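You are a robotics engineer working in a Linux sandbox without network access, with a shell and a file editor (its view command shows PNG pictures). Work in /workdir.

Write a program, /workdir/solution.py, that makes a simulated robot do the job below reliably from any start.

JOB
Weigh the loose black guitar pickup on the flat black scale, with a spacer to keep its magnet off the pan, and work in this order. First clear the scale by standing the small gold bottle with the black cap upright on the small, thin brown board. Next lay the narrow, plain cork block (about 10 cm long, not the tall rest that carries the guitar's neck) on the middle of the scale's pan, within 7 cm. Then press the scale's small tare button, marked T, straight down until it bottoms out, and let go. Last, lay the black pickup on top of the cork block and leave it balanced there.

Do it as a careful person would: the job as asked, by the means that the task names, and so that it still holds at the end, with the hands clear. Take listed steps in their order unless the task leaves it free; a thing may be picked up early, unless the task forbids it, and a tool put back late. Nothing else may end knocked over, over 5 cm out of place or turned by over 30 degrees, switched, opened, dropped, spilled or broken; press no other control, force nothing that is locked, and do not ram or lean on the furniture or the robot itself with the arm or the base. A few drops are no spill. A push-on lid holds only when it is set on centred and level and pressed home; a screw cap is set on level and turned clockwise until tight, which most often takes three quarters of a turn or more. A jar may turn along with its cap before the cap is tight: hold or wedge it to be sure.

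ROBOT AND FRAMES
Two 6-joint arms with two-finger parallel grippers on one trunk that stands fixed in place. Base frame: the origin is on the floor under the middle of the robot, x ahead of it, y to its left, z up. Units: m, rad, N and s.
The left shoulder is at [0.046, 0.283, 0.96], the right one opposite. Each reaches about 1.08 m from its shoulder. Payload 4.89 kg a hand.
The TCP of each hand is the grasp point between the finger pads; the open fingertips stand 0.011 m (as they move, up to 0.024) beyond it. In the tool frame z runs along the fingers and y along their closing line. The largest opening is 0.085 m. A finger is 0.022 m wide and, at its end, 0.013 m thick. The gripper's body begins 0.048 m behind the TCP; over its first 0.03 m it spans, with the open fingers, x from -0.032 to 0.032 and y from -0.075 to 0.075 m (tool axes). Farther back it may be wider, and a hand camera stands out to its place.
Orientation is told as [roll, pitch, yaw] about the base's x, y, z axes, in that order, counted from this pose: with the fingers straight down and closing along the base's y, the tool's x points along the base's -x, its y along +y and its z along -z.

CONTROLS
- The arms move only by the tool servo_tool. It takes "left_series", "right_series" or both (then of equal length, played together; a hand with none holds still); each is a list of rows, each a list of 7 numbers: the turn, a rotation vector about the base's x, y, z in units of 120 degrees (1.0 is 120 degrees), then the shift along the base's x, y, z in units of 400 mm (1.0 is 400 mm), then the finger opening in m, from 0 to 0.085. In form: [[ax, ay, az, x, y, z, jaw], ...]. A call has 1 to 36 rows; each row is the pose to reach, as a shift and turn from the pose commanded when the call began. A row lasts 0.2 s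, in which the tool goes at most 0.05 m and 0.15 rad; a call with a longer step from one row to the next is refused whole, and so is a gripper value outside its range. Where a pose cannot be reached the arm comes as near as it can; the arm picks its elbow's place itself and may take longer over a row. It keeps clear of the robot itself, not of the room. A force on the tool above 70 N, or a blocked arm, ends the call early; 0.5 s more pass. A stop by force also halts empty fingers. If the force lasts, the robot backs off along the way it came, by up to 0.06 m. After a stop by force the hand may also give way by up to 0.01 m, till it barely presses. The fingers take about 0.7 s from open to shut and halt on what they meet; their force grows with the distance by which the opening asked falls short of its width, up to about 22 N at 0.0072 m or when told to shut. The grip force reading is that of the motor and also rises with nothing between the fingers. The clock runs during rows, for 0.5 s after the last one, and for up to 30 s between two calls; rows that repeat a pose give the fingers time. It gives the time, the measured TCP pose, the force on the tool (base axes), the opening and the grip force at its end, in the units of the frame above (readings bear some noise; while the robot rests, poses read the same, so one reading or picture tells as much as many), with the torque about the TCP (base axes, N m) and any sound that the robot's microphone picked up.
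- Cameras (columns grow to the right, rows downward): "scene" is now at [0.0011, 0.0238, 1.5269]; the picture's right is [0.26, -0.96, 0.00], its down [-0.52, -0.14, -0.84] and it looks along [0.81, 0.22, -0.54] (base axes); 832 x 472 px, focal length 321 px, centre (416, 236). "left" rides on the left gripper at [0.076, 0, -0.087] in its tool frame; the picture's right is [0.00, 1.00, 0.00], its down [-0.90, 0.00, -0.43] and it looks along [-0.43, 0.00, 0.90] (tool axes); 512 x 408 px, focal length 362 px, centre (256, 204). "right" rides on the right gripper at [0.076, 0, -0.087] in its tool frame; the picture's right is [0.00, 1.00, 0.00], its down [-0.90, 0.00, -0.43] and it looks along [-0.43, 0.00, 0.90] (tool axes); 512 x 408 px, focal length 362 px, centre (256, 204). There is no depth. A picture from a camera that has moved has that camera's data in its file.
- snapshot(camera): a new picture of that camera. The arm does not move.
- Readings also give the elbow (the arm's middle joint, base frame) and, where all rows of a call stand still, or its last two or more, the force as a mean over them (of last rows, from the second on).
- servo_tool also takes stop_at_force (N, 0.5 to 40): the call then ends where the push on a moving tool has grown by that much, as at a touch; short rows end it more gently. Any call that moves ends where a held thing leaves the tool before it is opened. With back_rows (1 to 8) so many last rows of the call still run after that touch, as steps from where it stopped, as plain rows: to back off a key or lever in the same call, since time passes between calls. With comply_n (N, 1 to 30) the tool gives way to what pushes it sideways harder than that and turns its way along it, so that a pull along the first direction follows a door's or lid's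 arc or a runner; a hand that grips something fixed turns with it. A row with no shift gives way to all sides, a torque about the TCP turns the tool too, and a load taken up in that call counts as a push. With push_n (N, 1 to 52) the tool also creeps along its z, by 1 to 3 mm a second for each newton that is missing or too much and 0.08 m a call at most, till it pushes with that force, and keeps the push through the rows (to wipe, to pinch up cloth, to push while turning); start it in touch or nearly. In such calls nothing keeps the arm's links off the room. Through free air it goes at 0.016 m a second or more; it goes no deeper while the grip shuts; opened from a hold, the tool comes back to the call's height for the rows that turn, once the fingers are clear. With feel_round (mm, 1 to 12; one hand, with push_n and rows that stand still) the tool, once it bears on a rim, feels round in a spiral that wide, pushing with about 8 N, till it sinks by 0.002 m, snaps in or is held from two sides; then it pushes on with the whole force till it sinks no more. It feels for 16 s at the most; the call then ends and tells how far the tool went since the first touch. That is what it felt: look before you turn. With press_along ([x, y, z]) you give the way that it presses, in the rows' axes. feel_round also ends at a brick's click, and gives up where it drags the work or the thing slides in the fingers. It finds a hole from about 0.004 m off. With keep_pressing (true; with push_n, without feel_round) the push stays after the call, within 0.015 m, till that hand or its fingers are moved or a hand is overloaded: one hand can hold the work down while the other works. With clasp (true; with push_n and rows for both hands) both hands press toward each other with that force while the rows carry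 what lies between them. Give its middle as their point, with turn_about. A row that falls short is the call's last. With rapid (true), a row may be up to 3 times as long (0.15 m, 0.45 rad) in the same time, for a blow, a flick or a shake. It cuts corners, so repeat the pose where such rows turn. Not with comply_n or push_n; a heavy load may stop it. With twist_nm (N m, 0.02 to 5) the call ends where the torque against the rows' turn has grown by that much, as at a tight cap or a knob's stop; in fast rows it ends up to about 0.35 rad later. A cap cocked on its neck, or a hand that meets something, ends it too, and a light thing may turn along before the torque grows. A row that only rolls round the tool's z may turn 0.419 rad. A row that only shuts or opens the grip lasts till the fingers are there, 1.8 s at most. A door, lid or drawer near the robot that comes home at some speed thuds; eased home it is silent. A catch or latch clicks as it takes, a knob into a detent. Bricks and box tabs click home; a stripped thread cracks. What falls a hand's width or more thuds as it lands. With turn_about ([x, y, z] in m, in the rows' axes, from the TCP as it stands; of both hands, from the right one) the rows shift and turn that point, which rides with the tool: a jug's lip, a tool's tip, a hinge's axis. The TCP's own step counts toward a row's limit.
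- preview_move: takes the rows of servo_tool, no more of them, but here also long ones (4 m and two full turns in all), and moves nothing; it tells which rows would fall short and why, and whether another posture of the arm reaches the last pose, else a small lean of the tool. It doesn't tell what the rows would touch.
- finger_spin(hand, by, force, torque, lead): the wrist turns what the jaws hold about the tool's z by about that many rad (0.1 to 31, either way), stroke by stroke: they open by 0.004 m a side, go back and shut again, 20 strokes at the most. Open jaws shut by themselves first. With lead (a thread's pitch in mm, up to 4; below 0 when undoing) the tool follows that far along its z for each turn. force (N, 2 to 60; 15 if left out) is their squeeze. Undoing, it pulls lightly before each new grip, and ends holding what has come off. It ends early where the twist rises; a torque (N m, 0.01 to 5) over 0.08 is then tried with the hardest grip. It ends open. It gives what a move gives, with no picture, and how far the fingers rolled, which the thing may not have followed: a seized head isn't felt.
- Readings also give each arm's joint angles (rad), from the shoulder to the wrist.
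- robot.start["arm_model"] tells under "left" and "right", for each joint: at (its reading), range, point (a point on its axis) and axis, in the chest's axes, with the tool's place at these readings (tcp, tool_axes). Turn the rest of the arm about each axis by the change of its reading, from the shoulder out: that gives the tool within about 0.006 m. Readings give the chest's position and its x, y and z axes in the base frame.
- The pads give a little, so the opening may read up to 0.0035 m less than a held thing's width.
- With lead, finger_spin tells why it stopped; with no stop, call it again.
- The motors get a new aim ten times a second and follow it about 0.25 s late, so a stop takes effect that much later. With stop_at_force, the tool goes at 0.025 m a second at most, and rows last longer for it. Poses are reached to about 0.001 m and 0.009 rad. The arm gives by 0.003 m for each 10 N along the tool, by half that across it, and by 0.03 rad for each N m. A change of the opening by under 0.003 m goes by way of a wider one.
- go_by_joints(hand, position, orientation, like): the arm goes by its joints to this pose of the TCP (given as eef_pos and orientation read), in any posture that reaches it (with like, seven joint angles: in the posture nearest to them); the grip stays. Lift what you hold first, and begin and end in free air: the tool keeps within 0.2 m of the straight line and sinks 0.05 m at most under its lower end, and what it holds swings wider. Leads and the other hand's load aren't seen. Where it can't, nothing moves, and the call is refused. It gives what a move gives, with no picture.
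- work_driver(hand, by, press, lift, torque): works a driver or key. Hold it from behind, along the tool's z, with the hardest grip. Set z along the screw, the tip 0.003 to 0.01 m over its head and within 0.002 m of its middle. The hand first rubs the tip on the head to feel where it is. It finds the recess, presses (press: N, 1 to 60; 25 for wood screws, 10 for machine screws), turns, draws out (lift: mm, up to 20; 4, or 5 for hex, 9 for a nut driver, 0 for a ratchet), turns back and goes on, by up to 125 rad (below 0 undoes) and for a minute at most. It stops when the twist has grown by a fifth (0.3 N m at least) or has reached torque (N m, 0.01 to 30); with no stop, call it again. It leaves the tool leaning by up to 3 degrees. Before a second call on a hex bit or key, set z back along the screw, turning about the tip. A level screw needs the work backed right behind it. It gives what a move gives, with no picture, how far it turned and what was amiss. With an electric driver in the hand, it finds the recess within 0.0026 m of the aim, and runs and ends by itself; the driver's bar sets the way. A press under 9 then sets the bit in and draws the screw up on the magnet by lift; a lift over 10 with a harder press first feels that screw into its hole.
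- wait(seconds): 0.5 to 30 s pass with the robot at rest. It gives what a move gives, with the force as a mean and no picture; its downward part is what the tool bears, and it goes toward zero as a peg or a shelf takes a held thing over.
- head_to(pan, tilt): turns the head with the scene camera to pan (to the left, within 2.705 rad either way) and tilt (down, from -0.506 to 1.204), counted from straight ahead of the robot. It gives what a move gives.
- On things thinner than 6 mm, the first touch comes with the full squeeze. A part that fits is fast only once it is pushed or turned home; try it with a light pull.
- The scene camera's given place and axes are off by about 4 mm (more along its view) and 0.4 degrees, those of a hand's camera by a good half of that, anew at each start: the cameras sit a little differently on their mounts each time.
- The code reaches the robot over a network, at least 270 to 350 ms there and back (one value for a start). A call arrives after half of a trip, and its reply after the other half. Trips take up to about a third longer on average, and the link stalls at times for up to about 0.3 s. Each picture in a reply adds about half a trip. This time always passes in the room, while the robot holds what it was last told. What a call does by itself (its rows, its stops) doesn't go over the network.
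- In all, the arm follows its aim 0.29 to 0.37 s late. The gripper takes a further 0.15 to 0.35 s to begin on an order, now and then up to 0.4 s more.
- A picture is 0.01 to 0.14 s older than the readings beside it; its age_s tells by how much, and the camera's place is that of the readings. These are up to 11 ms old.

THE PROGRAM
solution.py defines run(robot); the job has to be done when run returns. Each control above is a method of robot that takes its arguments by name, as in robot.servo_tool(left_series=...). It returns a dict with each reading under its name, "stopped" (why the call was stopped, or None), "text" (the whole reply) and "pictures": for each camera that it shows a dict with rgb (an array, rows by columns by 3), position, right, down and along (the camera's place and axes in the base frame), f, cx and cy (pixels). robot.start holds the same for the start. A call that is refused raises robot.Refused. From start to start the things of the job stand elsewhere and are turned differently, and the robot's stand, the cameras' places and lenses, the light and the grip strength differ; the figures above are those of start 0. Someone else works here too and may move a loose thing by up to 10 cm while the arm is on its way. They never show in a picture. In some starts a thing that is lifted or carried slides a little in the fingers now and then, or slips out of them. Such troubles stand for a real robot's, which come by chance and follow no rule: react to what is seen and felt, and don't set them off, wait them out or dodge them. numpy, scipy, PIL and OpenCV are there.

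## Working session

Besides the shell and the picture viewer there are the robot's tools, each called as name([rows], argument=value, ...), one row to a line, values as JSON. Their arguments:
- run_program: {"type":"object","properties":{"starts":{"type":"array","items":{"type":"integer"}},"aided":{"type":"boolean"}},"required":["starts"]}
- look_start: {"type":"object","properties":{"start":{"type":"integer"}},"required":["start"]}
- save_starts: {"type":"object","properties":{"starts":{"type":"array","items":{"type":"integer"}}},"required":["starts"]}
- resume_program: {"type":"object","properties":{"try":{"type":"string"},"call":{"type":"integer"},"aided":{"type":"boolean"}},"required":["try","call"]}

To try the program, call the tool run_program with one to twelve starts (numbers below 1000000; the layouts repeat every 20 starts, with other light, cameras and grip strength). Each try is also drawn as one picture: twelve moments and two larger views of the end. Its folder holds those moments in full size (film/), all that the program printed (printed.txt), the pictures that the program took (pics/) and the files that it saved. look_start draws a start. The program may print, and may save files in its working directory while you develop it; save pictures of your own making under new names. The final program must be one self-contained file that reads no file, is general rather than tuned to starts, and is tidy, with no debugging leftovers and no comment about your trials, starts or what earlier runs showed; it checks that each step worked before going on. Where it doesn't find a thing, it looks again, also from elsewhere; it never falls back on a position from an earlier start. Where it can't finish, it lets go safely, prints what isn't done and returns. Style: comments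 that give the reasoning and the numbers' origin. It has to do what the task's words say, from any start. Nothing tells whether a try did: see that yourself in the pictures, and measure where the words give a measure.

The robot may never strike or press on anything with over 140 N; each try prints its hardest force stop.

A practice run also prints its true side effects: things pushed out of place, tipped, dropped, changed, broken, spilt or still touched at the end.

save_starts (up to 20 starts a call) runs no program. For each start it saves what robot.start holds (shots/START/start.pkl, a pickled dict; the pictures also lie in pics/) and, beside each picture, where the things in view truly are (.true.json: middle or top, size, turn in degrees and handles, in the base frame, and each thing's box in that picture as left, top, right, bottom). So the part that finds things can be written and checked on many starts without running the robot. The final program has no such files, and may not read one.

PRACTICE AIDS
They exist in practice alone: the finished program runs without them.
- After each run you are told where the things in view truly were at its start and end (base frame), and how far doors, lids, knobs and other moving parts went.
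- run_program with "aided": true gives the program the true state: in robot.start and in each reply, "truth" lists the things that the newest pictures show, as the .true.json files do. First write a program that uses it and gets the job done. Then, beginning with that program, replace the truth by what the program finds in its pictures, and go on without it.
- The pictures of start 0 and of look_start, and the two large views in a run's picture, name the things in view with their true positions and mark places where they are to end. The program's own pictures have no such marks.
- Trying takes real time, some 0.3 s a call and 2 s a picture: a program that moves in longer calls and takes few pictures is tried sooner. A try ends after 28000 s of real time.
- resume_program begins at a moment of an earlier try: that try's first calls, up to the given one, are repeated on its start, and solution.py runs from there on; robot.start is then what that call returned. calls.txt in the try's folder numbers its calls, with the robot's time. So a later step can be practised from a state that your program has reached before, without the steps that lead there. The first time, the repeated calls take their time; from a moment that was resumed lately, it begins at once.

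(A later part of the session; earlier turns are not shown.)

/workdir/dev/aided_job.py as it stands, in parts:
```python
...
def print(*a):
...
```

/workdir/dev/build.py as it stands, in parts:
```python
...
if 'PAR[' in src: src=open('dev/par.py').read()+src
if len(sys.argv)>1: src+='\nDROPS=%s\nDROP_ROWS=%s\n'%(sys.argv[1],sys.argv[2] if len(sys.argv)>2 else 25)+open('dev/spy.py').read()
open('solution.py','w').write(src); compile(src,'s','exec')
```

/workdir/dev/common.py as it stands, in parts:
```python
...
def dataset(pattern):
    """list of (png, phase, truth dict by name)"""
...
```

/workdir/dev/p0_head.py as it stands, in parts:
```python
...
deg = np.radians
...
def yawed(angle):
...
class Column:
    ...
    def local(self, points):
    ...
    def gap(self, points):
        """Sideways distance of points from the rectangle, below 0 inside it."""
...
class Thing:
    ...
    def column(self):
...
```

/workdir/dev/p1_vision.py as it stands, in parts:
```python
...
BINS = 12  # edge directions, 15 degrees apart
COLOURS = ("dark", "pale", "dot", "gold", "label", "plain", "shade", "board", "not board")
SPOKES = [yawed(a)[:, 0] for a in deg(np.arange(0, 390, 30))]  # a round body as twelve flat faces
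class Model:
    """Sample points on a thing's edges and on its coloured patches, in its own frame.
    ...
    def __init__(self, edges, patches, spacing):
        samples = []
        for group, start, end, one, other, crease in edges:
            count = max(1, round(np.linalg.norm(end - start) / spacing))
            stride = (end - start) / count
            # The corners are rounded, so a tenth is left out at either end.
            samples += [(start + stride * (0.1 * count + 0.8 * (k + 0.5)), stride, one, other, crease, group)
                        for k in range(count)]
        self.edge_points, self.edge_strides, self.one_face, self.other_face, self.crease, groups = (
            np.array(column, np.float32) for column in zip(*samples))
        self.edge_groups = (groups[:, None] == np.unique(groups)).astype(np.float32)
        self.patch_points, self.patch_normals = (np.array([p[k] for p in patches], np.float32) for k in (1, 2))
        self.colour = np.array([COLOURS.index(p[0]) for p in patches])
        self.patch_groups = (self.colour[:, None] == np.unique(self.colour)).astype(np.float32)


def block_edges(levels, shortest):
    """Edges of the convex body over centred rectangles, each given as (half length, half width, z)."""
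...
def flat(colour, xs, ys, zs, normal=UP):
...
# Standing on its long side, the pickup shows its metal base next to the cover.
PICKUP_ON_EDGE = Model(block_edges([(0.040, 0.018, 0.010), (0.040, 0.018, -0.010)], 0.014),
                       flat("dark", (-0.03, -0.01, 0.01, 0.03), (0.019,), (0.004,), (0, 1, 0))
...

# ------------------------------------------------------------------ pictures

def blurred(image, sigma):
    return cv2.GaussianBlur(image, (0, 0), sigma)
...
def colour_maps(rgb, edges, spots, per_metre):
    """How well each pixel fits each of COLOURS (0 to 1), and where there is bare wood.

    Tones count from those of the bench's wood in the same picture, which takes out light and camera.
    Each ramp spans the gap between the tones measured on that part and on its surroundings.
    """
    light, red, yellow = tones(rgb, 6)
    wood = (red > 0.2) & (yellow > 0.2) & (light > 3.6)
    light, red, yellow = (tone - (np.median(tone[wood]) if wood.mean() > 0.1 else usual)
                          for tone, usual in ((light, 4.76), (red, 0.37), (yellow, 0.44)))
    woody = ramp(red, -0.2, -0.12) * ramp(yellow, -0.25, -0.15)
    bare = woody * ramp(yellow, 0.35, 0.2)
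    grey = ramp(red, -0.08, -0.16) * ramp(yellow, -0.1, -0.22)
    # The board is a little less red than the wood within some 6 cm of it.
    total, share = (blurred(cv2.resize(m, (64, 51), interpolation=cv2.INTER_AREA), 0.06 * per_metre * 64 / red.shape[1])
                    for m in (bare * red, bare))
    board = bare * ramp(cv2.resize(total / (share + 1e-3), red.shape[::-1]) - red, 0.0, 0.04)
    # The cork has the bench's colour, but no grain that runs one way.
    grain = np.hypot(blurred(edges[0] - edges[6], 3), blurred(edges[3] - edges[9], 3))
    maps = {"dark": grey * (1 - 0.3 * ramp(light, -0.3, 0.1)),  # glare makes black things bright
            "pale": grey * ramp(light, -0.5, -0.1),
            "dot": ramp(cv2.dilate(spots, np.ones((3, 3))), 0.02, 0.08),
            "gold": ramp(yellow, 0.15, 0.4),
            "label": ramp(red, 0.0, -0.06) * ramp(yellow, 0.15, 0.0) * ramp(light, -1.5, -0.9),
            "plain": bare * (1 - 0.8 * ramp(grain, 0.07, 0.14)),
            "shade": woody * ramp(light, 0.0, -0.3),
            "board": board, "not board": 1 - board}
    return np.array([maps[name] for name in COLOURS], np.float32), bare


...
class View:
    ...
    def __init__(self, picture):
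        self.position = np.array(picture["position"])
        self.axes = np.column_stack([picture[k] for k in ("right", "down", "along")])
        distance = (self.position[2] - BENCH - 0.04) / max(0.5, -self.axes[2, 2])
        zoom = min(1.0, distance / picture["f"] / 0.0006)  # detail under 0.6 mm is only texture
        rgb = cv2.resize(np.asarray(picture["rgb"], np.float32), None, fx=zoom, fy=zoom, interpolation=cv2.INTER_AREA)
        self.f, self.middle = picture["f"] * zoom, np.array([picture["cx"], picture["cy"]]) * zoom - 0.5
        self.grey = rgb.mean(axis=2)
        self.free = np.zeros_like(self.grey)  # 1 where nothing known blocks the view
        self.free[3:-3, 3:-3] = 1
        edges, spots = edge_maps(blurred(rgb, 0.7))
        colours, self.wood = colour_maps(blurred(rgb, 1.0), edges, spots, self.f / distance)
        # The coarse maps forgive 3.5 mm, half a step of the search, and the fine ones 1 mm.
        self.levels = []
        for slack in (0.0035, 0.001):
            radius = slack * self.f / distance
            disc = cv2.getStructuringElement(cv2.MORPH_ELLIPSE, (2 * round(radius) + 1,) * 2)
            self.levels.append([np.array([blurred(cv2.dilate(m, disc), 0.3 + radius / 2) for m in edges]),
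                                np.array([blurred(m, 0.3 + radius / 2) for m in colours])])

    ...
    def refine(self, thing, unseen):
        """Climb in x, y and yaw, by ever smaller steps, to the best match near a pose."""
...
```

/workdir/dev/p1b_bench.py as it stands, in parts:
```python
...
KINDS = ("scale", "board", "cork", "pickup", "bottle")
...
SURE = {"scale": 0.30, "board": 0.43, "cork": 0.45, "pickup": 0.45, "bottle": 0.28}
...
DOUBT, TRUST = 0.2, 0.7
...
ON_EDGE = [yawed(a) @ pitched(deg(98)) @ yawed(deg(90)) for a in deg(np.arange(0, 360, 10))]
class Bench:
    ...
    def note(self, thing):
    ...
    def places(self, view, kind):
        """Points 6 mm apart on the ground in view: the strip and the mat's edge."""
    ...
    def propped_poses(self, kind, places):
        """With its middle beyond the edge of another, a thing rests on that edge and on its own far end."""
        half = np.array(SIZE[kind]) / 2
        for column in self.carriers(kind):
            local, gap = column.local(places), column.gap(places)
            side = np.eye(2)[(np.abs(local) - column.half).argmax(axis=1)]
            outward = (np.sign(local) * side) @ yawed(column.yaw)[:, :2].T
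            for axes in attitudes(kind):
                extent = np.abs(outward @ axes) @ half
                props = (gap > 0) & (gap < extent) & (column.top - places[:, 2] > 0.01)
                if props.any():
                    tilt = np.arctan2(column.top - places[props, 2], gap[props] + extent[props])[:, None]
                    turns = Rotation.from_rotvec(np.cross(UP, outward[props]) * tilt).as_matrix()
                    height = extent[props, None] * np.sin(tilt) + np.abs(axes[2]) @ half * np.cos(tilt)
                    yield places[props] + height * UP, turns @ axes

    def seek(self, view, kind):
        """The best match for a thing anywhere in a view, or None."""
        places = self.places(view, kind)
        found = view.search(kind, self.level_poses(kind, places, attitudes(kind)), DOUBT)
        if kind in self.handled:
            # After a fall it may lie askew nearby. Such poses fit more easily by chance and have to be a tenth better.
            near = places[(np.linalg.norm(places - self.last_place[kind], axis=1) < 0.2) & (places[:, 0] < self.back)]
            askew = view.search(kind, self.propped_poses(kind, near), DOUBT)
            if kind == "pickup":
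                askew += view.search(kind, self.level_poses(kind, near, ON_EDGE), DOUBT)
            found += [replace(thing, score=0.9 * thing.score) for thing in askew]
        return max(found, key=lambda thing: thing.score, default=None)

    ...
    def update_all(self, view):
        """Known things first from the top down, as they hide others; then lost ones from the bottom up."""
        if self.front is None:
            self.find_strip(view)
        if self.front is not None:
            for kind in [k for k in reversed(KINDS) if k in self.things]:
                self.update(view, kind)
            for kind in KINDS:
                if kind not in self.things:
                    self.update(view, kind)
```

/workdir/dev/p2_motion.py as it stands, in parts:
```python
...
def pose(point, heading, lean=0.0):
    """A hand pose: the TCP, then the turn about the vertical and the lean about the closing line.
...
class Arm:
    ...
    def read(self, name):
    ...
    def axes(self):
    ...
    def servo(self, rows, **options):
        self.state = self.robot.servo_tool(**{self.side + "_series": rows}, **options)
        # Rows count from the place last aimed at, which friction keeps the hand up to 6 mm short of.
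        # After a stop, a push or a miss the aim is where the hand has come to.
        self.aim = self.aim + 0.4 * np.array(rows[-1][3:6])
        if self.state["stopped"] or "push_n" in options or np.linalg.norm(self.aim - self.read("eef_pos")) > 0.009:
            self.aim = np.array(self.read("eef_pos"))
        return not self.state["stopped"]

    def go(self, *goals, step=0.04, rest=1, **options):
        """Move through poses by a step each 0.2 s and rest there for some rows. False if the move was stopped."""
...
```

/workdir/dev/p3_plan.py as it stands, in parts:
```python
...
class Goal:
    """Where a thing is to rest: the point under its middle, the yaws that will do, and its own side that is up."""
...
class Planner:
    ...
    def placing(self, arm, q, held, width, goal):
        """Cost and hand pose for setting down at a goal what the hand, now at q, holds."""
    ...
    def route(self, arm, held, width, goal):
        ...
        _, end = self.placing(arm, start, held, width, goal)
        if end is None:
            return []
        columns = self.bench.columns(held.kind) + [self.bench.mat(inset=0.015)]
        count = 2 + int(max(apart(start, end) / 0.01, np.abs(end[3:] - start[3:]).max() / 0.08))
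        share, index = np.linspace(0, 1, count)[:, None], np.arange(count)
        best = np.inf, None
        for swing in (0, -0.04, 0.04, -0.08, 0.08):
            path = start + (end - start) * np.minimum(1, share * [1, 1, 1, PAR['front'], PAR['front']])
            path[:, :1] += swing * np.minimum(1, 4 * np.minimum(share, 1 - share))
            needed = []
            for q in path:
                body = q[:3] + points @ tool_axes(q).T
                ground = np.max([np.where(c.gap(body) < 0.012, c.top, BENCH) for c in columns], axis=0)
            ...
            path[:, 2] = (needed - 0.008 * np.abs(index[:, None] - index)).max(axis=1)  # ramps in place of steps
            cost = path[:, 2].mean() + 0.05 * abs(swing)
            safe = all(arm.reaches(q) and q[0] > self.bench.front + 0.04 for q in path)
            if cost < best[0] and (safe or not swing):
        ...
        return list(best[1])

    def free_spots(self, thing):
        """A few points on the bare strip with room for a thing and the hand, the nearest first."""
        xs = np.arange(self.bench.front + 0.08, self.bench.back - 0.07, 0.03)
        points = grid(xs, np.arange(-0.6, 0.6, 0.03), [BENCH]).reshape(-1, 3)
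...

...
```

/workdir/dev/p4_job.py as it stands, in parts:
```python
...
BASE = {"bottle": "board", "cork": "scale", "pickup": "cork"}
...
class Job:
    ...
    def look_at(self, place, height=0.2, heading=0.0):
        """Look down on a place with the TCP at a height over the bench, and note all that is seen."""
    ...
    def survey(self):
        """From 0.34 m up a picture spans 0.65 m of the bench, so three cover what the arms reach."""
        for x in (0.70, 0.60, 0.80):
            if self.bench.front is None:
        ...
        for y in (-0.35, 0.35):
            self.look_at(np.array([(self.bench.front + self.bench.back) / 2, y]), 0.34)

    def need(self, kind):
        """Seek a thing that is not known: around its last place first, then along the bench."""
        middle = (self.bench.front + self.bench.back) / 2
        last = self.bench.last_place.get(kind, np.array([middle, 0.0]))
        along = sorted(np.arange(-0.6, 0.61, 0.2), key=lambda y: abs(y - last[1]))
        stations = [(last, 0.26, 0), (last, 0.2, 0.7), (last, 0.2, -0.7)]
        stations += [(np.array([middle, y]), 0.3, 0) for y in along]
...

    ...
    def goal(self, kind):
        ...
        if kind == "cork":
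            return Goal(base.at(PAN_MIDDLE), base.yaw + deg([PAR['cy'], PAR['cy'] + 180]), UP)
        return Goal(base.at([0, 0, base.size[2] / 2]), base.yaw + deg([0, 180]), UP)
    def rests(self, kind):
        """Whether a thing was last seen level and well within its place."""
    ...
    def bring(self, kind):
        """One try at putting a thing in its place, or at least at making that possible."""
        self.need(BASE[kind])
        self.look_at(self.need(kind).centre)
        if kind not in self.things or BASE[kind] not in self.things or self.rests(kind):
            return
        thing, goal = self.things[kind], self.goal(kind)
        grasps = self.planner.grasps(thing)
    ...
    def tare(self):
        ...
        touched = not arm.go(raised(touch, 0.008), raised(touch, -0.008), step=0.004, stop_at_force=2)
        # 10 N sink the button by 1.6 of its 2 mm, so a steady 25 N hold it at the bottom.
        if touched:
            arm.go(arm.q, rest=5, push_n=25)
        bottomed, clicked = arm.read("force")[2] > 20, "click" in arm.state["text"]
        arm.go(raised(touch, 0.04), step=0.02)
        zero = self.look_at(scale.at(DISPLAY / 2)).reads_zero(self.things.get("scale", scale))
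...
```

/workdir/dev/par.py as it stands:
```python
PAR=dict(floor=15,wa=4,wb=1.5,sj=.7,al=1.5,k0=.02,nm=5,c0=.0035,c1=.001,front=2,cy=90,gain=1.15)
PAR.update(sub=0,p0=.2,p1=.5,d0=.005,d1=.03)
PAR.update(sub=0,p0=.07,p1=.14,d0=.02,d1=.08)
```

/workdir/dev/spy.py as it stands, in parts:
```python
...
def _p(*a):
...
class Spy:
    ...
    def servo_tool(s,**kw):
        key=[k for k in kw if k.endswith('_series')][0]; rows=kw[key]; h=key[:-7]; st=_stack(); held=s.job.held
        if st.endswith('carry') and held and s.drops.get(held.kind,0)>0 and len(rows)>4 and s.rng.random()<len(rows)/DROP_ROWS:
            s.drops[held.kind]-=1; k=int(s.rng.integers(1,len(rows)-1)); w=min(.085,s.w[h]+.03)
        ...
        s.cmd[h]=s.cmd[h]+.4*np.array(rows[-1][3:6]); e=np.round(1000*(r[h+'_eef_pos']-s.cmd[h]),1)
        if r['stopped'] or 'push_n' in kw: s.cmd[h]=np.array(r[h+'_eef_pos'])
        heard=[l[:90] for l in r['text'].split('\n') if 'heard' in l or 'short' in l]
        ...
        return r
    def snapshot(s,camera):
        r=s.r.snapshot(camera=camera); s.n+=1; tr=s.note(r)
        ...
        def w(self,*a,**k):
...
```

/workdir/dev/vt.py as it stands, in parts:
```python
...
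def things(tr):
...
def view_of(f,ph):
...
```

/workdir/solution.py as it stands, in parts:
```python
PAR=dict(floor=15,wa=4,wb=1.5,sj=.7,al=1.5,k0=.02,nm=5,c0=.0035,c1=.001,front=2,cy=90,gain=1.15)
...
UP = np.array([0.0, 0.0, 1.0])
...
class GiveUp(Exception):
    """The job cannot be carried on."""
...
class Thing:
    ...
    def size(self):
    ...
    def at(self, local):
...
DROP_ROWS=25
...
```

View /workdir/dev/m1.png

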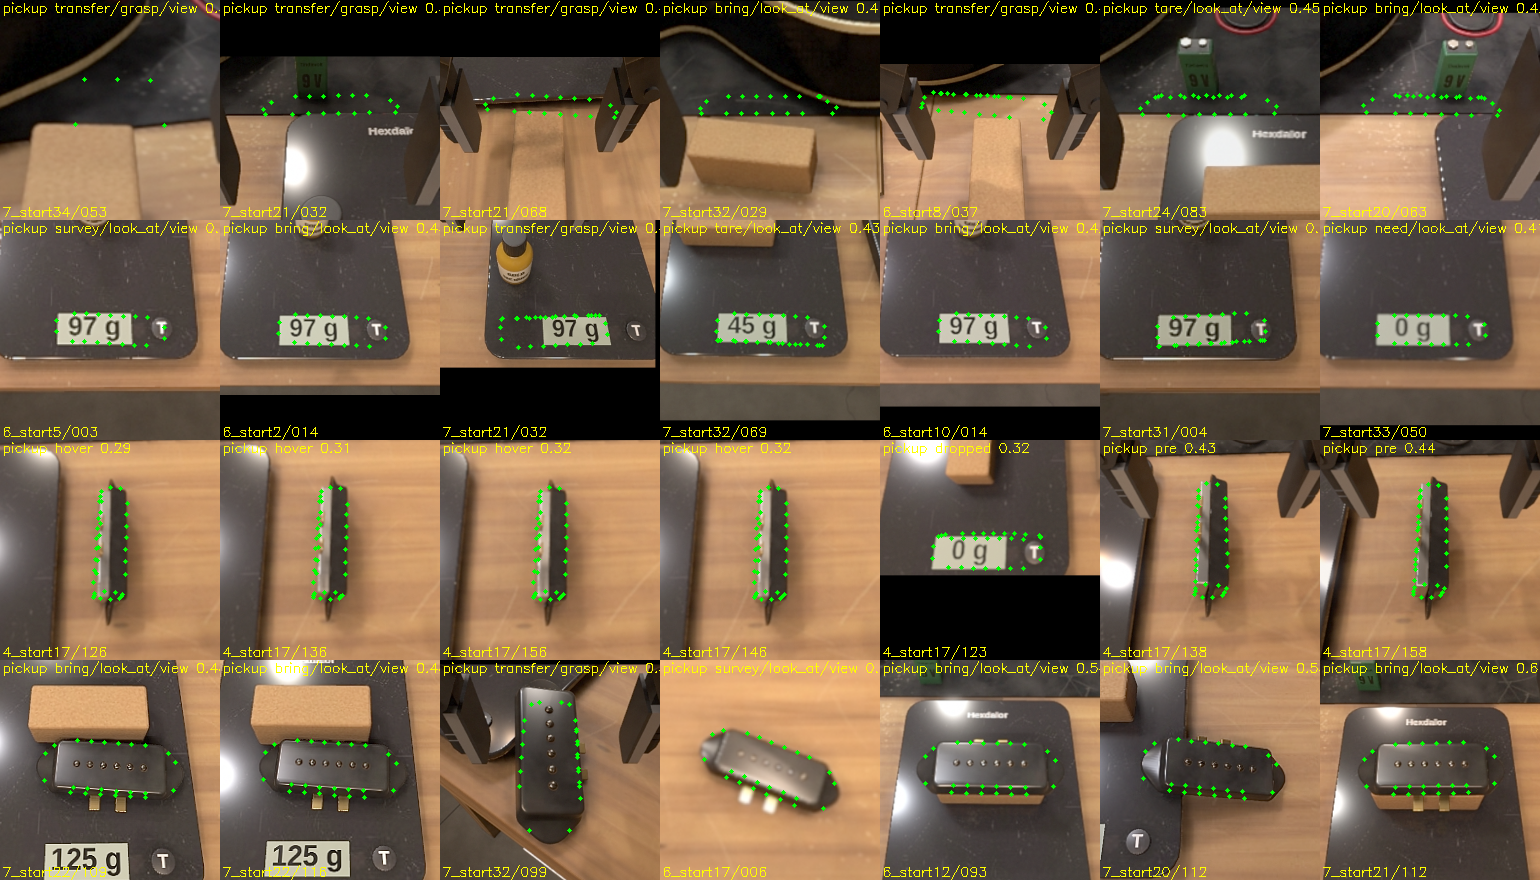

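```bash
cd /workdir; python3 - <<'E'
s=open('dev/p1_vision.py').read()
s=s.replace('"label", "plain",','"label", "wood", "plain",').replace('''            "plain": bare''','''            "wood": bare,
            "plain": bare''').replace("np.float32), bare\n","np.float32)\n").replace("colours, self.wood = colour_maps","colours = colour_maps").replace("(0 to 1), and where there is bare wood.","(0 to 1).")
s=s.replace("        # The coarse maps forgive",'        self.wood = colours[COLOURS.index("wood")]\n        # The coarse maps forgive')
open('dev/p1_vision.py','w').write(s)
s=open('dev/p1b_bench.py').read()
s=s.replace("(gap > 0) & (gap < extent) & (column.top - places[:, 2] > 0.01)","(gap > 0) & (gap < extent) & (step > 0.01) & (step < gap + extent)  # else it would slide off")
s=s.replace("local, gap = column.local(places), column.gap(places)","local, gap, step = column.local(places), column.gap(places), column.top - places[:, 2]")
s=s.replace("np.arctan2(column.top - places[props, 2], gap[props] + extent[props])[:, None]","np.arctan2(step, gap + extent)[props, None]")
open('dev/p1b_bench.py','w').write(s)
E
cat > dev/u6.py <<'E'
from u1 import *
C=[]
for f,ph,tr in dataset('runs/004_start17'):
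    t=tr.get('black spare pickup')
    if t and t['tilt']>8 and f[-13:-10] in('123','126','128','138','146'):
        p,v=view_of(f,ph); C.append((v,Thing('pickup',np.array([t['centre'][0],t['centre'][1]+.003,.881]),yawed(deg(-92))@ON_EDGE[0])))
def mk(lv,pz=-.006,ear=True,short=.014,pale='pale'):
    return Model(block_edges(lv,short),flat("dark", (-0.03, -0.01, 0.01, 0.03), (0.019,), (0.004,), (0, 1, 0))+flat(pale, (-0.033, -0.022, 0.022, 0.033), (0.018,), (pz,), (0, 1, 0))
      +flat("dark", (-0.046, 0.046), (0.012,), (-0.001,), (0, 1, 0))*ear+flat("wood",(-.065,.065),(-.02,),(-.015,.015),(0,1,0)),.012)
import vt
for lv in ([(.04,.018,.01),(.04,.018,-.01)],[(.039,.017,.009),(.039,.017,-.009)],[(.04,.018,.01),(.042,.02,-.002),(.038,.017,-.01)],[(.039,.018,.009),(.042,.02,-.002),(.038,.018,-.009)],[(.039,.018,.009),(.039,.018,-.008)]):
  for kw in ({},dict(ear=False),dict(ear=False,pz=-.004),dict(ear=False,short=.025),dict(ear=False,short=.04)):
    vt.PICKUP_ON_EDGE=mk(lv,**kw); print(lv,kw,np.round([v.refine(t,DOUBT).score for v,t in C],2))
E
python3 dev/u6.py
```

```text
[(0.04, 0.018, 0.01), (0.04, 0.018, -0.01)] {} [0.3  0.37 0.54 0.48 0.38]
[(0.04, 0.018, 0.01), (0.04, 0.018, -0.01)] {'ear': False} [0.35 0.42 0.57 0.51 0.41]
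[(0.04, 0.018, 0.01), (0.04, 0.018, -0.01)] {'ear': False, 'pz': -0.004} [0.27 0.41 0.51 0.45 0.4 ]
[(0.04, 0.018, 0.01), (0.04, 0.018, -0.01)] {'ear': False, 'short': 0.025} [0.41 0.61 0.76 0.77 0.62]
[(0.04, 0.018, 0.01), (0.04, 0.018, -0.01)] {'ear': False, 'short': 0.04} [0.49 0.68 0.82 0.84 0.65]
[(0.039, 0.017, 0.009), (0.039, 0.017, -0.009)] {} [0.26 0.34 0.44 0.34 0.36]
[(0.039, 0.017, 0.009), (0.039, 0.017, -0.009)] {'ear': False} [0.27 0.39 0.48 0.36 0.42]
[(0.039, 0.017, 0.009), (0.039, 0.017, -0.009)] {'ear': False, 'pz': -0.004} [0.21 0.35 0.43 0.34 0.39]
[(0.039, 0.017, 0.009), (0.039, 0.017, -0.009)] {'ear': False, 'short': 0.025} [0.44 0.63 0.75 0.77 0.63]
[(0.039, 0.017, 0.009), (0.039, 0.017, -0.009)] {'ear': False, 'short': 0.04} [0.5  0.74 0.81 0.8  0.74]
[(0.04, 0.018, 0.01), (0.042, 0.02, -0.002), (0.038, 0.017, -0.01)] {} [0.38 0.57 0.73 0.73 0.56]
[(0.04, 0.018, 0.01), (0.042, 0.02, -0.002), (0.038, 0.017, -0.01)] {'ear': False} [0.41 0.61 0.78 0.78 0.63]
[(0.04, 0.018, 0.01), (0.042, 0.02, -0.002), (0.038, 0.017, -0.01)] {'ear': False, 'pz': -0.004} [0.33 0.58 0.69 0.74 0.61]
[(0.04, 0.018, 0.01), (0.042, 0.02, -0.002), (0.038, 0.017, -0.01)] {'ear': False, 'short': 0.025} [0.41 0.61 0.78 0.78 0.63]
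[(0.04, 0.018, 0.01), (0.042, 0.02, -0.002), (0.038, 0.017, -0.01)] {'ear': False, 'short': 0.04} [0.52 0.68 0.82 0.85 0.69]
[(0.039, 0.018, 0.009), (0.042, 0.02, -0.002), (0.038, 0.018, -0.009)] {} [0.38 0.59 0.7  0.72 0.57]
[(0.039, 0.018, 0.009), (0.042, 0.02, -0.002), (0.038, 0.018, -0.009)] {'ear': False} [0.41 0.63 0.76 0.77 0.64]
[(0.039, 0.018, 0.009), (0.042, 0.02, -0.002), (0.038, 0.018, -0.009)] {'ear': False, 'pz': -0.004} [0.32 0.61 0.67 0.71 0.61]
[(0.039, 0.018, 0.009), (0.042, 0.02, -0.002), (0.038, 0.018, -0.009)] {'ear': False, 'short': 0.025} [0.41 0.63 0.76 0.77 0.64]
[(0.039, 0.018, 0.009), (0.042, 0.02, -0.002), (0.038, 0.018, -0.009)] {'ear': False, 'short': 0.04} [0.51 0.73 0.82 0.82 0.74]
[(0.039, 0.018, 0.009), (0.039, 0.018, -0.008)] {} [0.24 0.34 0.44 0.35 0.37]
[(0.039, 0.018, 0.009), (0.039, 0.018, -0.008)] {'ear': False} [0.28 0.37 0.48 0.39 0.43]
[(0.039, 0.018, 0.009), (0.039, 0.018, -0.008)] {'ear': False, 'pz': -0.004} [0.22 0.35 0.44 0.36 0.35]
[(0.039, 0.018, 0.009), (0.039, 0.018, -0.008)] {'ear': False, 'short': 0.025} [0.46 0.61 0.73 0.74 0.62]
[(0.039, 0.018, 0.009), (0.039, 0.018, -0.008)] {'ear': False, 'short': 0.04} [0.53 0.71 0.8  0.78 0.74]
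```

```bash
cd /workdir; python3 - <<'E'
s=open('dev/p1_vision.py').read()
a=s.index('PICKUP_ON_EDGE ='); b=s.index('\n\n# ------------------------------------------------------------------ pictures')
s=s[:a]+'''PICKUP_ON_EDGE = Model(block_edges([(0.039, 0.018, 0.009), (0.039, 0.018, -0.009)], 0.04),
                       flat("dark", (-0.03, -0.01, 0.01, 0.03), (0.019,), (0.004,), (0, 1, 0))
                       + flat("pale", (-0.033, -0.022, 0.022, 0.033), (0.018,), (-0.006,), (0, 1, 0))
                       + flat("wood", (-0.065, 0.065), (-0.02,), (-0.015, 0.015), (0, 1, 0)), 0.012)
'''+s[b:]
open('dev/p1_vision.py','w').write(s)
s=open('dev/p1b_bench.py').read()
s=s.replace("near = places[(np.linalg.norm(places - self.last_place[kind], axis=1) < 0.2) & (places[:, 0] < self.back)]","near = places[np.linalg.norm(places - self.last_place[kind], axis=1) < 0.2]\n            near = near[(near[:, 0] > self.front + 0.02) & (near[:, 0] < self.back - 0.02)]")
open('dev/p1b_bench.py','w').write(s)

s=open('dev/p3_plan.py').read()
s=s.replace("""            path = start + (end - start) * np.minimum(1, share * [1, 1, 1, PAR['front'], PAR['front']])
""","""            # It gets in line and turns in the first half, so that it meets the scale and the cork end on.
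            path = start + (end - start) * np.minimum(1, share * [2, 1, 1, 2, 2])
""")
s=s.replace("cost = path[:, 2].mean() + 0.05 * abs(swing)","cost = path[:, 2].mean() + 0.15 * abs(swing)")
s=s.replace("q[0] > self.bench.front + 0.04 for q in path","q[0] > self.bench.front + 0.05 for q in path")
s=s.replace("self.bench.front + 0.08, self.bench.back - 0.07","self.bench.front + 0.07, self.bench.back - 0.07")
open('dev/p3_plan.py','w').write(s)

s=open('dev/p2_motion.py').read()
s=s.replace('''        # After a stop, a push or a miss the aim is where the hand has come to.
''','''        # After a stop or a miss the aim is where the hand has come to; a push leaves it 0.5 mm a newton deeper.
''').replace('''            self.aim = np.array(self.read("eef_pos"))
        return''','''            self.aim = self.read("eef_pos") + 0.0005 * options.get("push_n", 0) * self.axes[:, 2]
        return''')
open('dev/p2_motion.py','w').write(s)

s=open('dev/p4_job.py').read()
s=s.replace("np.array([(self.bench.front + self.bench.back) / 2, y]), 0.34)","np.array([self.bench.back - 0.1, y]), 0.34)")
s=s.replace("for x in (0.70, 0.60, 0.80):","for x in (0.74, 0.62, 0.86):")
s=s.replace('''        middle = (self.bench.front + self.bench.back) / 2
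''','''        middle = self.bench.back - 0.1
''')
s=s.replace("[(last, 0.26, 0), (last, 0.2, 0.7), (last, 0.2, -0.7)]","[(last, 0.26, 0), (last, 0.16, 0.7), (last, 0.16, -0.7)]")
s=s.replace('''        if kind not in self.things:
            raise GiveUp(f"the {kind} was not found")
''','''        if kind not in self.things:
            hunch = self.bench.hunches.get(kind)
            if not hunch or hunch.score < 0.7 * SURE[kind]:
                raise GiveUp(f"the {kind} was not found")
            self.bench.note(hunch)  # nothing else lies on the strip, so a weak match there is worth a try
''')
s=s.replace('''        self.need(BASE[kind])
        self.look_at(self.need(kind).centre)
        if kind not in self.things or BASE[kind] not in self.things or self.rests(kind):
            return
''','''        for other in KINDS:  # all have to be known, or the carry might run into one
            self.need(other)
        self.look_at(self.bench.last_place[kind])
        if len(self.things) < len(KINDS) or self.rests(kind):
            return
''')
s=s.replace("deg([PAR['cy'], PAR['cy'] + 180])","deg([90, -90])")
s=s.replace('''        # 10 N sink the button by 1.6 of its 2 mm, so a steady 25 N hold it at the bottom.
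        if touched:
            arm.go(arm.q, rest=5, push_n=25)
        bottomed, clicked = arm.read("force")[2] > 20, "click" in arm.state["text"]
''','''        sounds = arm.state["text"]
        if touched:
            arm.go(arm.q, rest=5, push_n=25)  # 10 N sink it by 1.6 of its 2 mm, 25 N hold it at the bottom
        bottomed, clicked = arm.read("force")[2] > 20, "click" in sounds + arm.state["text"]
''')
open('dev/p4_job.py','w').write(s)

s=open('dev/spy.py').read()
s=s.replace("""        if st.endswith('carry') and held and s.drops.get(held.kind,0)>0 and len(rows)>4""","""        if DROP_ROWS<0 and st.endswith('carry') and held and s.drops.get(held.kind,0)>0:
            s.drops[held.kind]-=1; return s.nasty(held)
        if st.endswith('carry') and held and s.drops.get(held.kind,0)>0 and len(rows)>4""")
s=s.replace("    def snapshot(s,camera):","""    def nasty(s,held):
        j=s.job; arm=j.arm; U=s.rng.uniform; sc=j.things['scale']; k=held.kind; q=arm.q
        for _ in range(200):
            if k=='pickup' and U()<.4: c=j.things['cork']; p=c.at([U(-.07,.07),U(-.035,.035),.019+.023]); yaw=c.yaw+U(-.5,.5)
            elif k=='bottle':
                b=j.things[s.rng.choice(['cork','board','scale'])]; p=b.at([*(b.size[:2]/2+.02)*U(-1,1,2),b.size[2]/2+.023]); yaw=U(-3,3)
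                if p[1]<sc.centre[1] or not sc.centre[0]-.06<p[0]<sc.centre[0]+.09: continue
            else: p=sc.at([U(-.05,.07),(.085+U(-.02,.05))*(1 if k=='cork' else -1),.009+U(.02,.05)]); yaw=U(-3,3)
            cost,end=j.planner.placing(arm,q,held,s.w[arm.side],Goal(p,[yaw,yaw+np.pi],UP))
            if end is not None: break
        _p('FORCED DROP',k,np.round(p,3),round(np.degrees(yaw)))
        top=lambda x:pose([x[0],x[1],1.0],x[3],x[4])
        arm.go(top(q),top(end),end,step=.03); w=min(.085,s.w[arm.side]+.03); key=arm.side+'_series'
        s.r.servo_tool(**{key:[[0]*6+[w]]*2}); s.r.servo_tool(**{key:[[0,0,0,0,0,z,w] for z in (.08,.16)]})
        r=s.r.servo_tool(**{key:[[0]*7]}); r['stopped']='the held thing left the tool'; s.cmd[arm.side]=np.array(r[arm.side+'_eef_pos']); s.n+=3; s.w[arm.side]=r[arm.side+'_width']; return r
    def snapshot(s,camera):""")
s=s.replace("if r['stopped'] or 'push_n' in kw: s.cmd[h]=np.array(r[h+'_eef_pos'])","if r['stopped'] or 'push_n' in kw: s.cmd[h]=np.array(r[h+'_eef_pos'])-[0,0,.0005*kw.get('push_n',0)]")
open('dev/spy.py','w').write(s)
E
python3 dev/build.py "dict(bottle=1,cork=1,pickup=2)" -1; grep -c PAR solution.py; python3 dev/u5.py; python3 dev/u4.py pickup 'runs/00[67]*' 4
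```

```text
0
runs/004_start17/pics/123_right.png pickup dropped [0.726, -0.129, 0.885] 98 [ 0.73  -0.126  0.881] [-0.06 -0.99 -0.14] 0.46
runs/004_start17/pics/126_right.png pickup hover [0.726, -0.129, 0.885] 98 [ 0.723 -0.127  0.881] [-0.04 -0.99 -0.14] 0.67
runs/004_start17/pics/128_right.png pickup pre [0.726, -0.129, 0.885] 98 [ 0.723 -0.127  0.881] [-0.07 -0.99 -0.14] 0.73
runs/004_start17/pics/136_right.png pickup hover [0.725, -0.138, 0.885] 98 [ 0.722 -0.136  0.881] [-0.05 -0.99 -0.14] 0.66
runs/004_start17/pics/138_right.png pickup pre [0.725, -0.138, 0.885] 98 [ 0.72  -0.136  0.881] [-0.09 -0.99 -0.14] 0.74
runs/004_start17/pics/146_right.png pickup hover [0.725, -0.147, 0.885] 98 [ 0.722 -0.145  0.881] [-0.03 -0.99 -0.14] 0.67
runs/004_start17/pics/148_right.png pickup pre [0.725, -0.147, 0.885] 98 [ 0.718 -0.144  0.881] [-0.07 -0.99 -0.14] 0.75
runs/004_start17/pics/156_right.png pickup hover [0.725, -0.156, 0.885] 98 [ 0.722 -0.153  0.881] [-0.05 -0.99 -0.14] 0.68
runs/004_start17/pics/158_right.png pickup pre [0.725, -0.156, 0.885] 98 [ 0.719 -0.153  0.881] [-0.06 -0.99 -0.14] 0.74
runs/004_start18/pics/152_right.png pickup dropped [0.706, -0.178, 0.878] 26 [ 0.707 -0.181  0.878] [-0.04 -0.34  0.94] 0.67
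pickup level 128 true low [0.42 0.48 0.5  0.52 0.58 0.64] high [0.85 0.87 0.87] | false [0.35 0.33 0.32 0.31 0.3  0.29 0.29 0.28] med 0.20
pickup prop 128 true low [0. 0. 0. 0. 0. 0.] high [0.8  0.8  0.86] | false [0.58 0.45 0.45 0.44 0.44 0.43 0.39 0.39] med 0.20
pickup edge 128 true low [0. 0. 0. 0. 0. 0.] high [0.51 0.57 0.62] | false [0.5  0.48 0.48 0.46 0.43 0.41 0.41 0.41] med 0.22
```

run_program(starts=[40,41,42,43,44,45,46,47], aided=true)

```text
start 40: the program ran to its end; ended at 462 s after 206 calls; force stops 0; side effects: none; picture: runs/008_start40/film.png
truly, at the start (base frame, m): gold touch-up bottle middle [0.778, 0.0, 0.909], turned -90.0 degrees; fibreboard offcut middle [0.802, 0.328, 0.863], turned -73.0 degrees; cork block middle [0.675, 0.21, 0.879], turned 85.0 degrees; parts scale pan top [0.778, 0.0, 0.878], turned -90.0 degrees; parts scale tare button middle [0.674, -0.055, 0.879], slid to -0.0 (shut 0.0, open 0.002); black spare pickup middle [0.822, -0.212, 0.87], turned 142.0 degrees; gold touch-up bottle cap middle [0.778, 0.0, 0.94], turned -90.0 degrees; parts scale middle [0.76, 0.0, 0.869], turned -90.0 degrees
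truly, at the end (base frame, m): gold touch-up bottle middle [0.844, 0.287, 0.894], turned -27.0 degrees; fibreboard offcut middle [0.802, 0.328, 0.863], turned -73.0 degrees; cork block middle [0.675, 0.21, 0.879], turned 85.0 degrees; parts scale pan top [0.778, 0.0, 0.878], turned -90.0 degrees; black spare pickup middle [0.822, -0.212, 0.87], turned 142.0 degrees
truly, parts that move: parts scale tare button slides from 0 (shut) to 2 (open) mm: -0 at the start, -0 to -0 on the way, -0 at the end; pickup selector switch turns from -22 (shut) to 22 (open) degrees: -0 at the start, -0 to -0 on the way, -0 at the end; bass thumbwheel turns from 0 (shut) to 360 (open) degrees: 0 at the start, 0 to 0 on the way, 0 at the end; tailpiece turns from 0 (shut) to 110 (open) degrees: -0 at the start, -0 to -0 on the way, -0 at the end; top tool chest drawer slides from 0 (shut) to 375 (open) mm: 0 at the start, 0 to 0 on the way, 0 at the end
Stopped: too many tries. Not done: stand the bottle on the board; lay the cork on the pan; press the tare button; lay the pickup on the cork.

start 41: the program ran to its end; ended at 252 s after 110 calls; force stops 0; side effects: none; picture: runs/008_start41/film.png
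truly, at the start (base frame, m): gold touch-up bottle middle [0.778, 0.0, 0.909], turned -90.0 degrees; fibreboard offcut middle [0.727, 0.471, 0.863], turned -111.0 degrees; cork block middle [0.754, 0.245, 0.879], turned 84.0 degrees; parts scale pan top [0.778, 0.0, 0.878], turned -90.0 degrees; parts scale tare button middle [0.674, -0.055, 0.879], slid to -0.0 (shut 0.0, open 0.002); black spare pickup middle [0.767, -0.159, 0.87], turned -149.0 degrees; gold touch-up bottle cap middle [0.778, 0.0, 0.94], turned -90.0 degrees; parts scale middle [0.76, 0.0, 0.869], turned -90.0 degrees
truly, at the end (base frame, m): gold touch-up bottle middle [0.732, 0.47, 0.897], turned 173.0 degrees; fibreboard offcut middle [0.727, 0.471, 0.863], turned -111.0 degrees; cork block middle [0.777, 0.001, 0.897], turned -90.0 degrees; parts scale pan top [0.778, 0.0, 0.878], turned -90.0 degrees; parts scale tare button middle [0.674, -0.055, 0.879], slid to -0.0 (shut 0.0, open 0.002); black spare pickup middle [0.765, 0.003, 0.926], turned -89.0 degrees; gold touch-up bottle cap middle [0.732, 0.47, 0.928], turned 173.0 degrees
truly, parts that move: parts scale tare button slides from 0 (shut) to 2 (open) mm: -0 at the start, -0 to 2 on the way, -0 at the end; pickup selector switch turns from -22 (shut) to 22 (open) degrees: -0 at the start, -0 to -0 on the way, -0 at the end; bass thumbwheel turns from 0 (shut) to 360 (open) degrees: 0 at the start, 0 to 0 on the way, 0 at the end; tailpiece turns from 0 (shut) to 110 (open) degrees: -0 at the start, -0 to -0 on the way, -0 at the end; top tool chest drawer slides from 0 (shut) to 375 (open) mm: 0 at the start, 0 to 0 on the way, 0 at the end; neck volume knob turns from 0 (shut) to 300 (open) degrees: 0 at the start,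 0 to 0 on the way, 0 at the end; second tool chest drawer slides from 0 (shut) to 375 (open) mm: 0 at the start, 0 to 0 on the way, 0 at the end
Done: bottle on the board, cork on the pan, scale tared, pickup on the cork.

start 42: the program ran to its end; ended at 270 s after 115 calls; force stops 0; side effects: none; picture: runs/008_start42/film.png
truly, at the start (base frame, m): gold touch-up bottle middle [0.778, -0.1, 0.909], turned -90.0 degrees; fibreboard offcut middle [0.728, 0.48, 0.863], turned 31.0 degrees; cork block middle [0.789, 0.073, 0.879], turned -86.0 degrees; parts scale pan top [0.778, -0.1, 0.878], turned -90.0 degrees; parts scale tare button middle [0.674, -0.155, 0.879], slid to -0.0 (shut 0.0, open 0.002); black spare pickup middle [0.735, -0.292, 0.87], turned -151.0 degrees; gold touch-up bottle cap middle [0.778, -0.1, 0.94], turned -90.0 degrees
truly, at the end (base frame, m): gold touch-up bottle middle [0.736, 0.481, 0.897], turned -52.0 degrees; fibreboard offcut middle [0.728, 0.48, 0.863], turned 31.0 degrees; cork block middle [0.784, -0.098, 0.896], turned 90.0 degrees; parts scale pan top [0.778, -0.1, 0.878], turned -90.0 degrees; black spare pickup middle [0.777, -0.097, 0.924], turned -90.0 degrees; gold touch-up bottle cap middle [0.736, 0.481, 0.928], turned -52.0 degrees
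truly, parts that move: parts scale tare button slides from 0 (shut) to 2 (open) mm: -0 at the start, -0 to 2 on the way, -0 at the end; pickup selector switch turns from -22 (shut) to 22 (open) degrees: -0 at the start, -0 to -0 on the way, -0 at the end; bass thumbwheel turns from 0 (shut) to 360 (open) degrees: 0 at the start, 0 to 0 on the way, 0 at the end; tailpiece turns from 0 (shut) to 110 (open) degrees: -0 at the start, -0 to -0 on the way, -0 at the end; top tool chest drawer slides from 0 (shut) to 375 (open) mm: 0 at the start, 0 to 0 on the way, 0 at the end; second tool chest drawer slides from 0 (shut) to 375 (open) mm: 0 at the start, 0 to 0 on the way, 0 at the end; third tool chest drawer slides from 0 (shut) to 375 (open) mm: 0 at the start, 0 to 0 on the way, 0 at the end
Done: bottle on the board, cork on the pan, scale tared, pickup on the cork.

start 43: the program ran to its end; ended at 260 s after 109 calls; force stops 0; side effects: none; picture: runs/008_start43/film.png
truly, at the start (base frame, m): gold touch-up bottle middle [0.778, -0.05, 0.909], turned -90.0 degrees; fibreboard offcut middle [0.678, 0.397, 0.863], turned -139.0 degrees; cork block middle [0.665, 0.107, 0.879], turned -168.0 degrees; parts scale pan top [0.778, -0.05, 0.878], turned -90.0 degrees; parts scale tare button middle [0.674, -0.105, 0.879], slid to -0.0 (shut 0.0, open 0.002); black spare pickup middle [0.707, -0.309, 0.87], turned 84.0 degrees; gold touch-up bottle cap middle [0.778, -0.05, 0.94], turned -90.0 degrees; parts scale middle [0.76, -0.05, 0.869], turned -90.0 degrees
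truly, at the end (base frame, m): gold touch-up bottle middle [0.679, 0.402, 0.897], turned -111.0 degrees; fibreboard offcut middle [0.678, 0.397, 0.863], turned -139.0 degrees; cork block middle [0.78, -0.05, 0.897], turned 92.0 degrees; parts scale pan top [0.778, -0.05, 0.878], turned -90.0 degrees; black spare pickup middle [0.788, -0.042, 0.926], turned 93.0 degrees; gold touch-up bottle cap middle [0.679, 0.402, 0.928], turned -111.0 degrees
truly, parts that move: parts scale tare button slides from 0 (shut) to 2 (open) mm: -0 at the start, -0 to 2 on the way, -0 at the end; pickup selector switch turns from -22 (shut) to 22 (open) degrees: -0 at the start, -0 to -0 on the way, -0 at the end; bass thumbwheel turns from 0 (shut) to 360 (open) degrees: 0 at the start, 0 to 0 on the way, 0 at the end; tailpiece turns from 0 (shut) to 110 (open) degrees: -0 at the start, -0 to -0 on the way, -0 at the end; top tool chest drawer slides from 0 (shut) to 375 (open) mm: 0 at the start, 0 to 0 on the way, 0 at the end; second tool chest drawer slides from 0 (shut) to 375 (open) mm: 0 at the start, 0 to 0 on the way, 0 at the end
Done: bottle on the board, cork on the pan, scale tared, pickup on the cork.

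start 44: the program ran to its end; ended at 359 s after 165 calls; force stops 1, the hardest at 70 N; side effects: none; picture: runs/008_start44/film.png
truly, at the start (base frame, m): gold touch-up bottle middle [0.778, -0.05, 0.909], turned -90.0 degrees; fibreboard offcut middle [0.72, 0.499, 0.863], turned 180.0 degrees; cork block middle [0.742, 0.327, 0.879], turned -120.0 degrees; parts scale pan top [0.778, -0.05, 0.878], turned -90.0 degrees; parts scale tare button middle [0.674, -0.105, 0.879], slid to -0.0 (shut 0.0, open 0.002); black spare pickup middle [0.703, -0.372, 0.87], turned -156.0 degrees; gold touch-up bottle cap middle [0.778, -0.05, 0.94], turned -90.0 degrees; parts scale middle [0.76, -0.05, 0.869], turned -90.0 degrees
truly, at the end (base frame, m): gold touch-up bottle middle [0.721, 0.499, 0.897], turned 160.0 degrees; fibreboard offcut middle [0.72, 0.499, 0.863], turned 180.0 degrees; cork block middle [0.779, -0.043, 0.897], turned -90.0 degrees; parts scale pan top [0.778, -0.05, 0.878], turned -90.0 degrees; black spare pickup middle [0.774, -0.039, 0.926], turned -90.0 degrees; gold touch-up bottle cap middle [0.721, 0.499, 0.928], turned 160.0 degrees
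truly, parts that move: parts scale tare button slides from 0 (shut) to 2 (open) mm: -0 at the start, -0 to 2 on the way, -0 at the end; pickup selector switch turns from -22 (shut) to 22 (open) degrees: -0 at the start, -0 to -0 on the way, -0 at the end; bass thumbwheel turns from 0 (shut) to 360 (open) degrees: 0 at the start, 0 to 0 on the way, 0 at the end; tailpiece turns from 0 (shut) to 110 (open) degrees: -0 at the start, -0 to -0 on the way, -0 at the end; top tool chest drawer slides from 0 (shut) to 375 (open) mm: 0 at the start, 0 to 0 on the way, 0 at the end; neck volume knob turns from 0 (shut) to 300 (open) degrees: 0 at the start, 0 to 0 on the way, 0 at the end; second tool chest drawer slides from 0 (shut) to 375 (open) mm: 0 at the start, 0 to 0 on the way, 0 at the end; third tool chest drawer slides from 0 (shut) to 375 (open) mm: 0 at the start, 0 to 0 on the way, 0 at the end
Done: bottle on the board, cork on the pan, scale tared, pickup on the cork.

start 45: the program ran to its end; ended at 251 s after 108 calls; force stops 0; side effects: none; picture: runs/008_start45/film.png
truly, at the start (base frame, m): gold touch-up bottle middle [0.728, -0.05, 0.909], turned -90.0 degrees; fibreboard offcut middle [0.637, 0.359, 0.863], turned -14.0 degrees; cork block middle [0.743, 0.085, 0.879], turned 161.0 degrees; parts scale pan top [0.728, -0.05, 0.878], turned -90.0 degrees; parts scale tare button middle [0.624, -0.105, 0.879], slid to -0.0 (shut 0.0, open 0.002); black spare pickup middle [0.767, -0.239, 0.87], turned -28.0 degrees; gold touch-up bottle cap middle [0.728, -0.05, 0.94], turned -90.0 degrees; parts scale middle [0.71, -0.05, 0.869], turned -90.0 degrees
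truly, at the end (base frame, m): gold touch-up bottle middle [0.638, 0.358, 0.897], turned 3.0 degrees; fibreboard offcut middle [0.637, 0.359, 0.863], turned -14.0 degrees; cork block middle [0.727, -0.051, 0.897], turned 89.0 degrees; parts scale pan top [0.728, -0.05, 0.878], turned -90.0 degrees; black spare pickup middle [0.73, -0.047, 0.926], turned 88.0 degrees; gold touch-up bottle cap middle [0.638, 0.358, 0.928], turned 3.0 degrees
truly, parts that move: parts scale tare button slides from 0 (shut) to 2 (open) mm: -0 at the start, -0 to 2 on the way, -0 at the end; pickup selector switch turns from -22 (shut) to 22 (open) degrees: -0 at the start, -0 to -0 on the way, -0 at the end; bass thumbwheel turns from 0 (shut) to 360 (open) degrees: 0 at the start, 0 to 0 on the way, 0 at the end; tailpiece turns from 0 (shut) to 110 (open) degrees: -0 at the start, -0 to -0 on the way, -0 at the end; top tool chest drawer slides from 0 (shut) to 375 (open) mm: 0 at the start, 0 to 0 on the way, 0 at the end; neck volume knob turns from 0 (shut) to 300 (open) degrees: 0 at the start, 0 to 0 on the way, 0 at the end; second tool chest drawer slides from 0 (shut) to 375 (open) mm: 0 at the start, 0 to 0 on the way, 0 at the end
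Done: bottle on the board, cork on the pan, scale tared, pickup on the cork.

start 46: the program ran to its end; ended at 429 s after 178 calls; force stops 0; side effects: none; picture: runs/008_start46/film.png
truly, at the start (base frame, m): gold touch-up bottle middle [0.778, -0.1, 0.909], turned -90.0 degrees; fibreboard offcut middle [0.816, 0.501, 0.863], turned 175.0 degrees; cork block middle [0.839, 0.051, 0.879], turned -118.0 degrees; parts scale pan top [0.778, -0.1, 0.878], turned -90.0 degrees; parts scale tare button middle [0.674, -0.155, 0.879], slid to -0.0 (shut 0.0, open 0.002); black spare pickup middle [0.71, -0.42, 0.87], turned -37.0 degrees; gold touch-up bottle cap middle [0.778, -0.1, 0.94], turned -90.0 degrees; parts scale middle [0.76, -0.1, 0.869], turned -90.0 degrees
truly, at the end (base frame, m): gold touch-up bottle middle [0.82, 0.5, 0.897], turned -144.0 degrees; fibreboard offcut middle [0.816, 0.501, 0.863], turned 175.0 degrees; cork block middle [0.774, -0.101, 0.896], turned 90.0 degrees; parts scale pan top [0.778, -0.1, 0.878], turned -90.0 degrees; black spare pickup middle [0.775, -0.096, 0.924], turned 91.0 degrees; gold touch-up bottle cap middle [0.82, 0.5, 0.928], turned -144.0 degrees
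truly, parts that move: parts scale tare button slides from 0 (shut) to 2 (open) mm: -0 at the start, -0 to 2 on the way, -0 at the end; pickup selector switch turns from -22 (shut) to 22 (open) degrees: -0 at the start, -0 to -0 on the way, -0 at the end; bass thumbwheel turns from 0 (shut) to 360 (open) degrees: 0 at the start, 0 to 0 on the way, 0 at the end; tailpiece turns from 0 (shut) to 110 (open) degrees: -0 at the start, -0 to -0 on the way, -0 at the end; top tool chest drawer slides from 0 (shut) to 375 (open) mm: 0 at the start, 0 to 0 on the way, 0 at the end; neck volume knob turns from 0 (shut) to 300 (open) degrees: 0 at the start, 0 to 0 on the way, 0 at the end; neck tone knob turns from 0 (shut) to 300 (open) degrees: 0 at the start, 0 to 0 on the way, 0 at the end; treble thumbwheel turns from 0 (shut) to 360 (open) degrees: 0 at the start, 0 to 0 on the way, 0 at the end
Done: bottle on the board, cork on the pan, scale tared, pickup on the cork.

start 47: the program ran to its end; ended at 281 s after 121 calls; force stops 0; side effects: none; picture: runs/008_start47/film.png
truly, at the start (base frame, m): gold touch-up bottle middle [0.778, -0.05, 0.909], turned -90.0 degrees; fibreboard offcut middle [0.813, 0.265, 0.863], turned -120.0 degrees; cork block middle [0.67, 0.11, 0.879], turned 121.0 degrees; parts scale pan top [0.778, -0.05, 0.878], turned -90.0 degrees; parts scale tare button middle [0.674, -0.105, 0.879], slid to -0.0 (shut 0.0, open 0.002); black spare pickup middle [0.771, -0.437, 0.87], turned -177.0 degrees; gold touch-up bottle cap middle [0.778, -0.05, 0.94], turned -90.0 degrees
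truly, at the end (base frame, m): gold touch-up bottle middle [0.814, 0.268, 0.897], turned -171.0 degrees; fibreboard offcut middle [0.813, 0.265, 0.863], turned -120.0 degrees; cork block middle [0.777, -0.044, 0.897], turned 95.0 degrees; parts scale pan top [0.778, -0.05, 0.878], turned -90.0 degrees; black spare pickup middle [0.785, -0.046, 0.926], turned 95.0 degrees; gold touch-up bottle cap middle [0.814, 0.268, 0.928], turned -171.0 degrees
truly, parts that move: parts scale tare button slides from 0 (shut) to 2 (open) mm: -0 at the start, -0 to 2 on the way, -0 at the end; pickup selector switch turns from -22 (shut) to 22 (open) degrees: -0 at the start, -0 to -0 on the way, -0 at the end; bass thumbwheel turns from 0 (shut) to 360 (open) degrees: 0 at the start, 0 to 0 on the way, 0 at the end; tailpiece turns from 0 (shut) to 110 (open) degrees: -0 at the start, -0 to -0 on the way, -0 at the end; top tool chest drawer slides from 0 (shut) to 375 (open) mm: 0 at the start, 0 to 0 on the way, 0 at the end; neck volume knob turns from 0 (shut) to 300 (open) degrees: 0 at the start, 0 to 0 on the way, 0 at the end; neck tone knob turns from 0 (shut) to 300 (open) degrees: 0 at the start, 0 to 0 on the way, 0 at the end; second tool chest drawer slides from 0 (shut) to 375 (open) mm: 0 at the start, 0 to 0 on the way, 0 at the end
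Done: bottle on the board, cork on the pan, scale tared, pickup on the cork.
```

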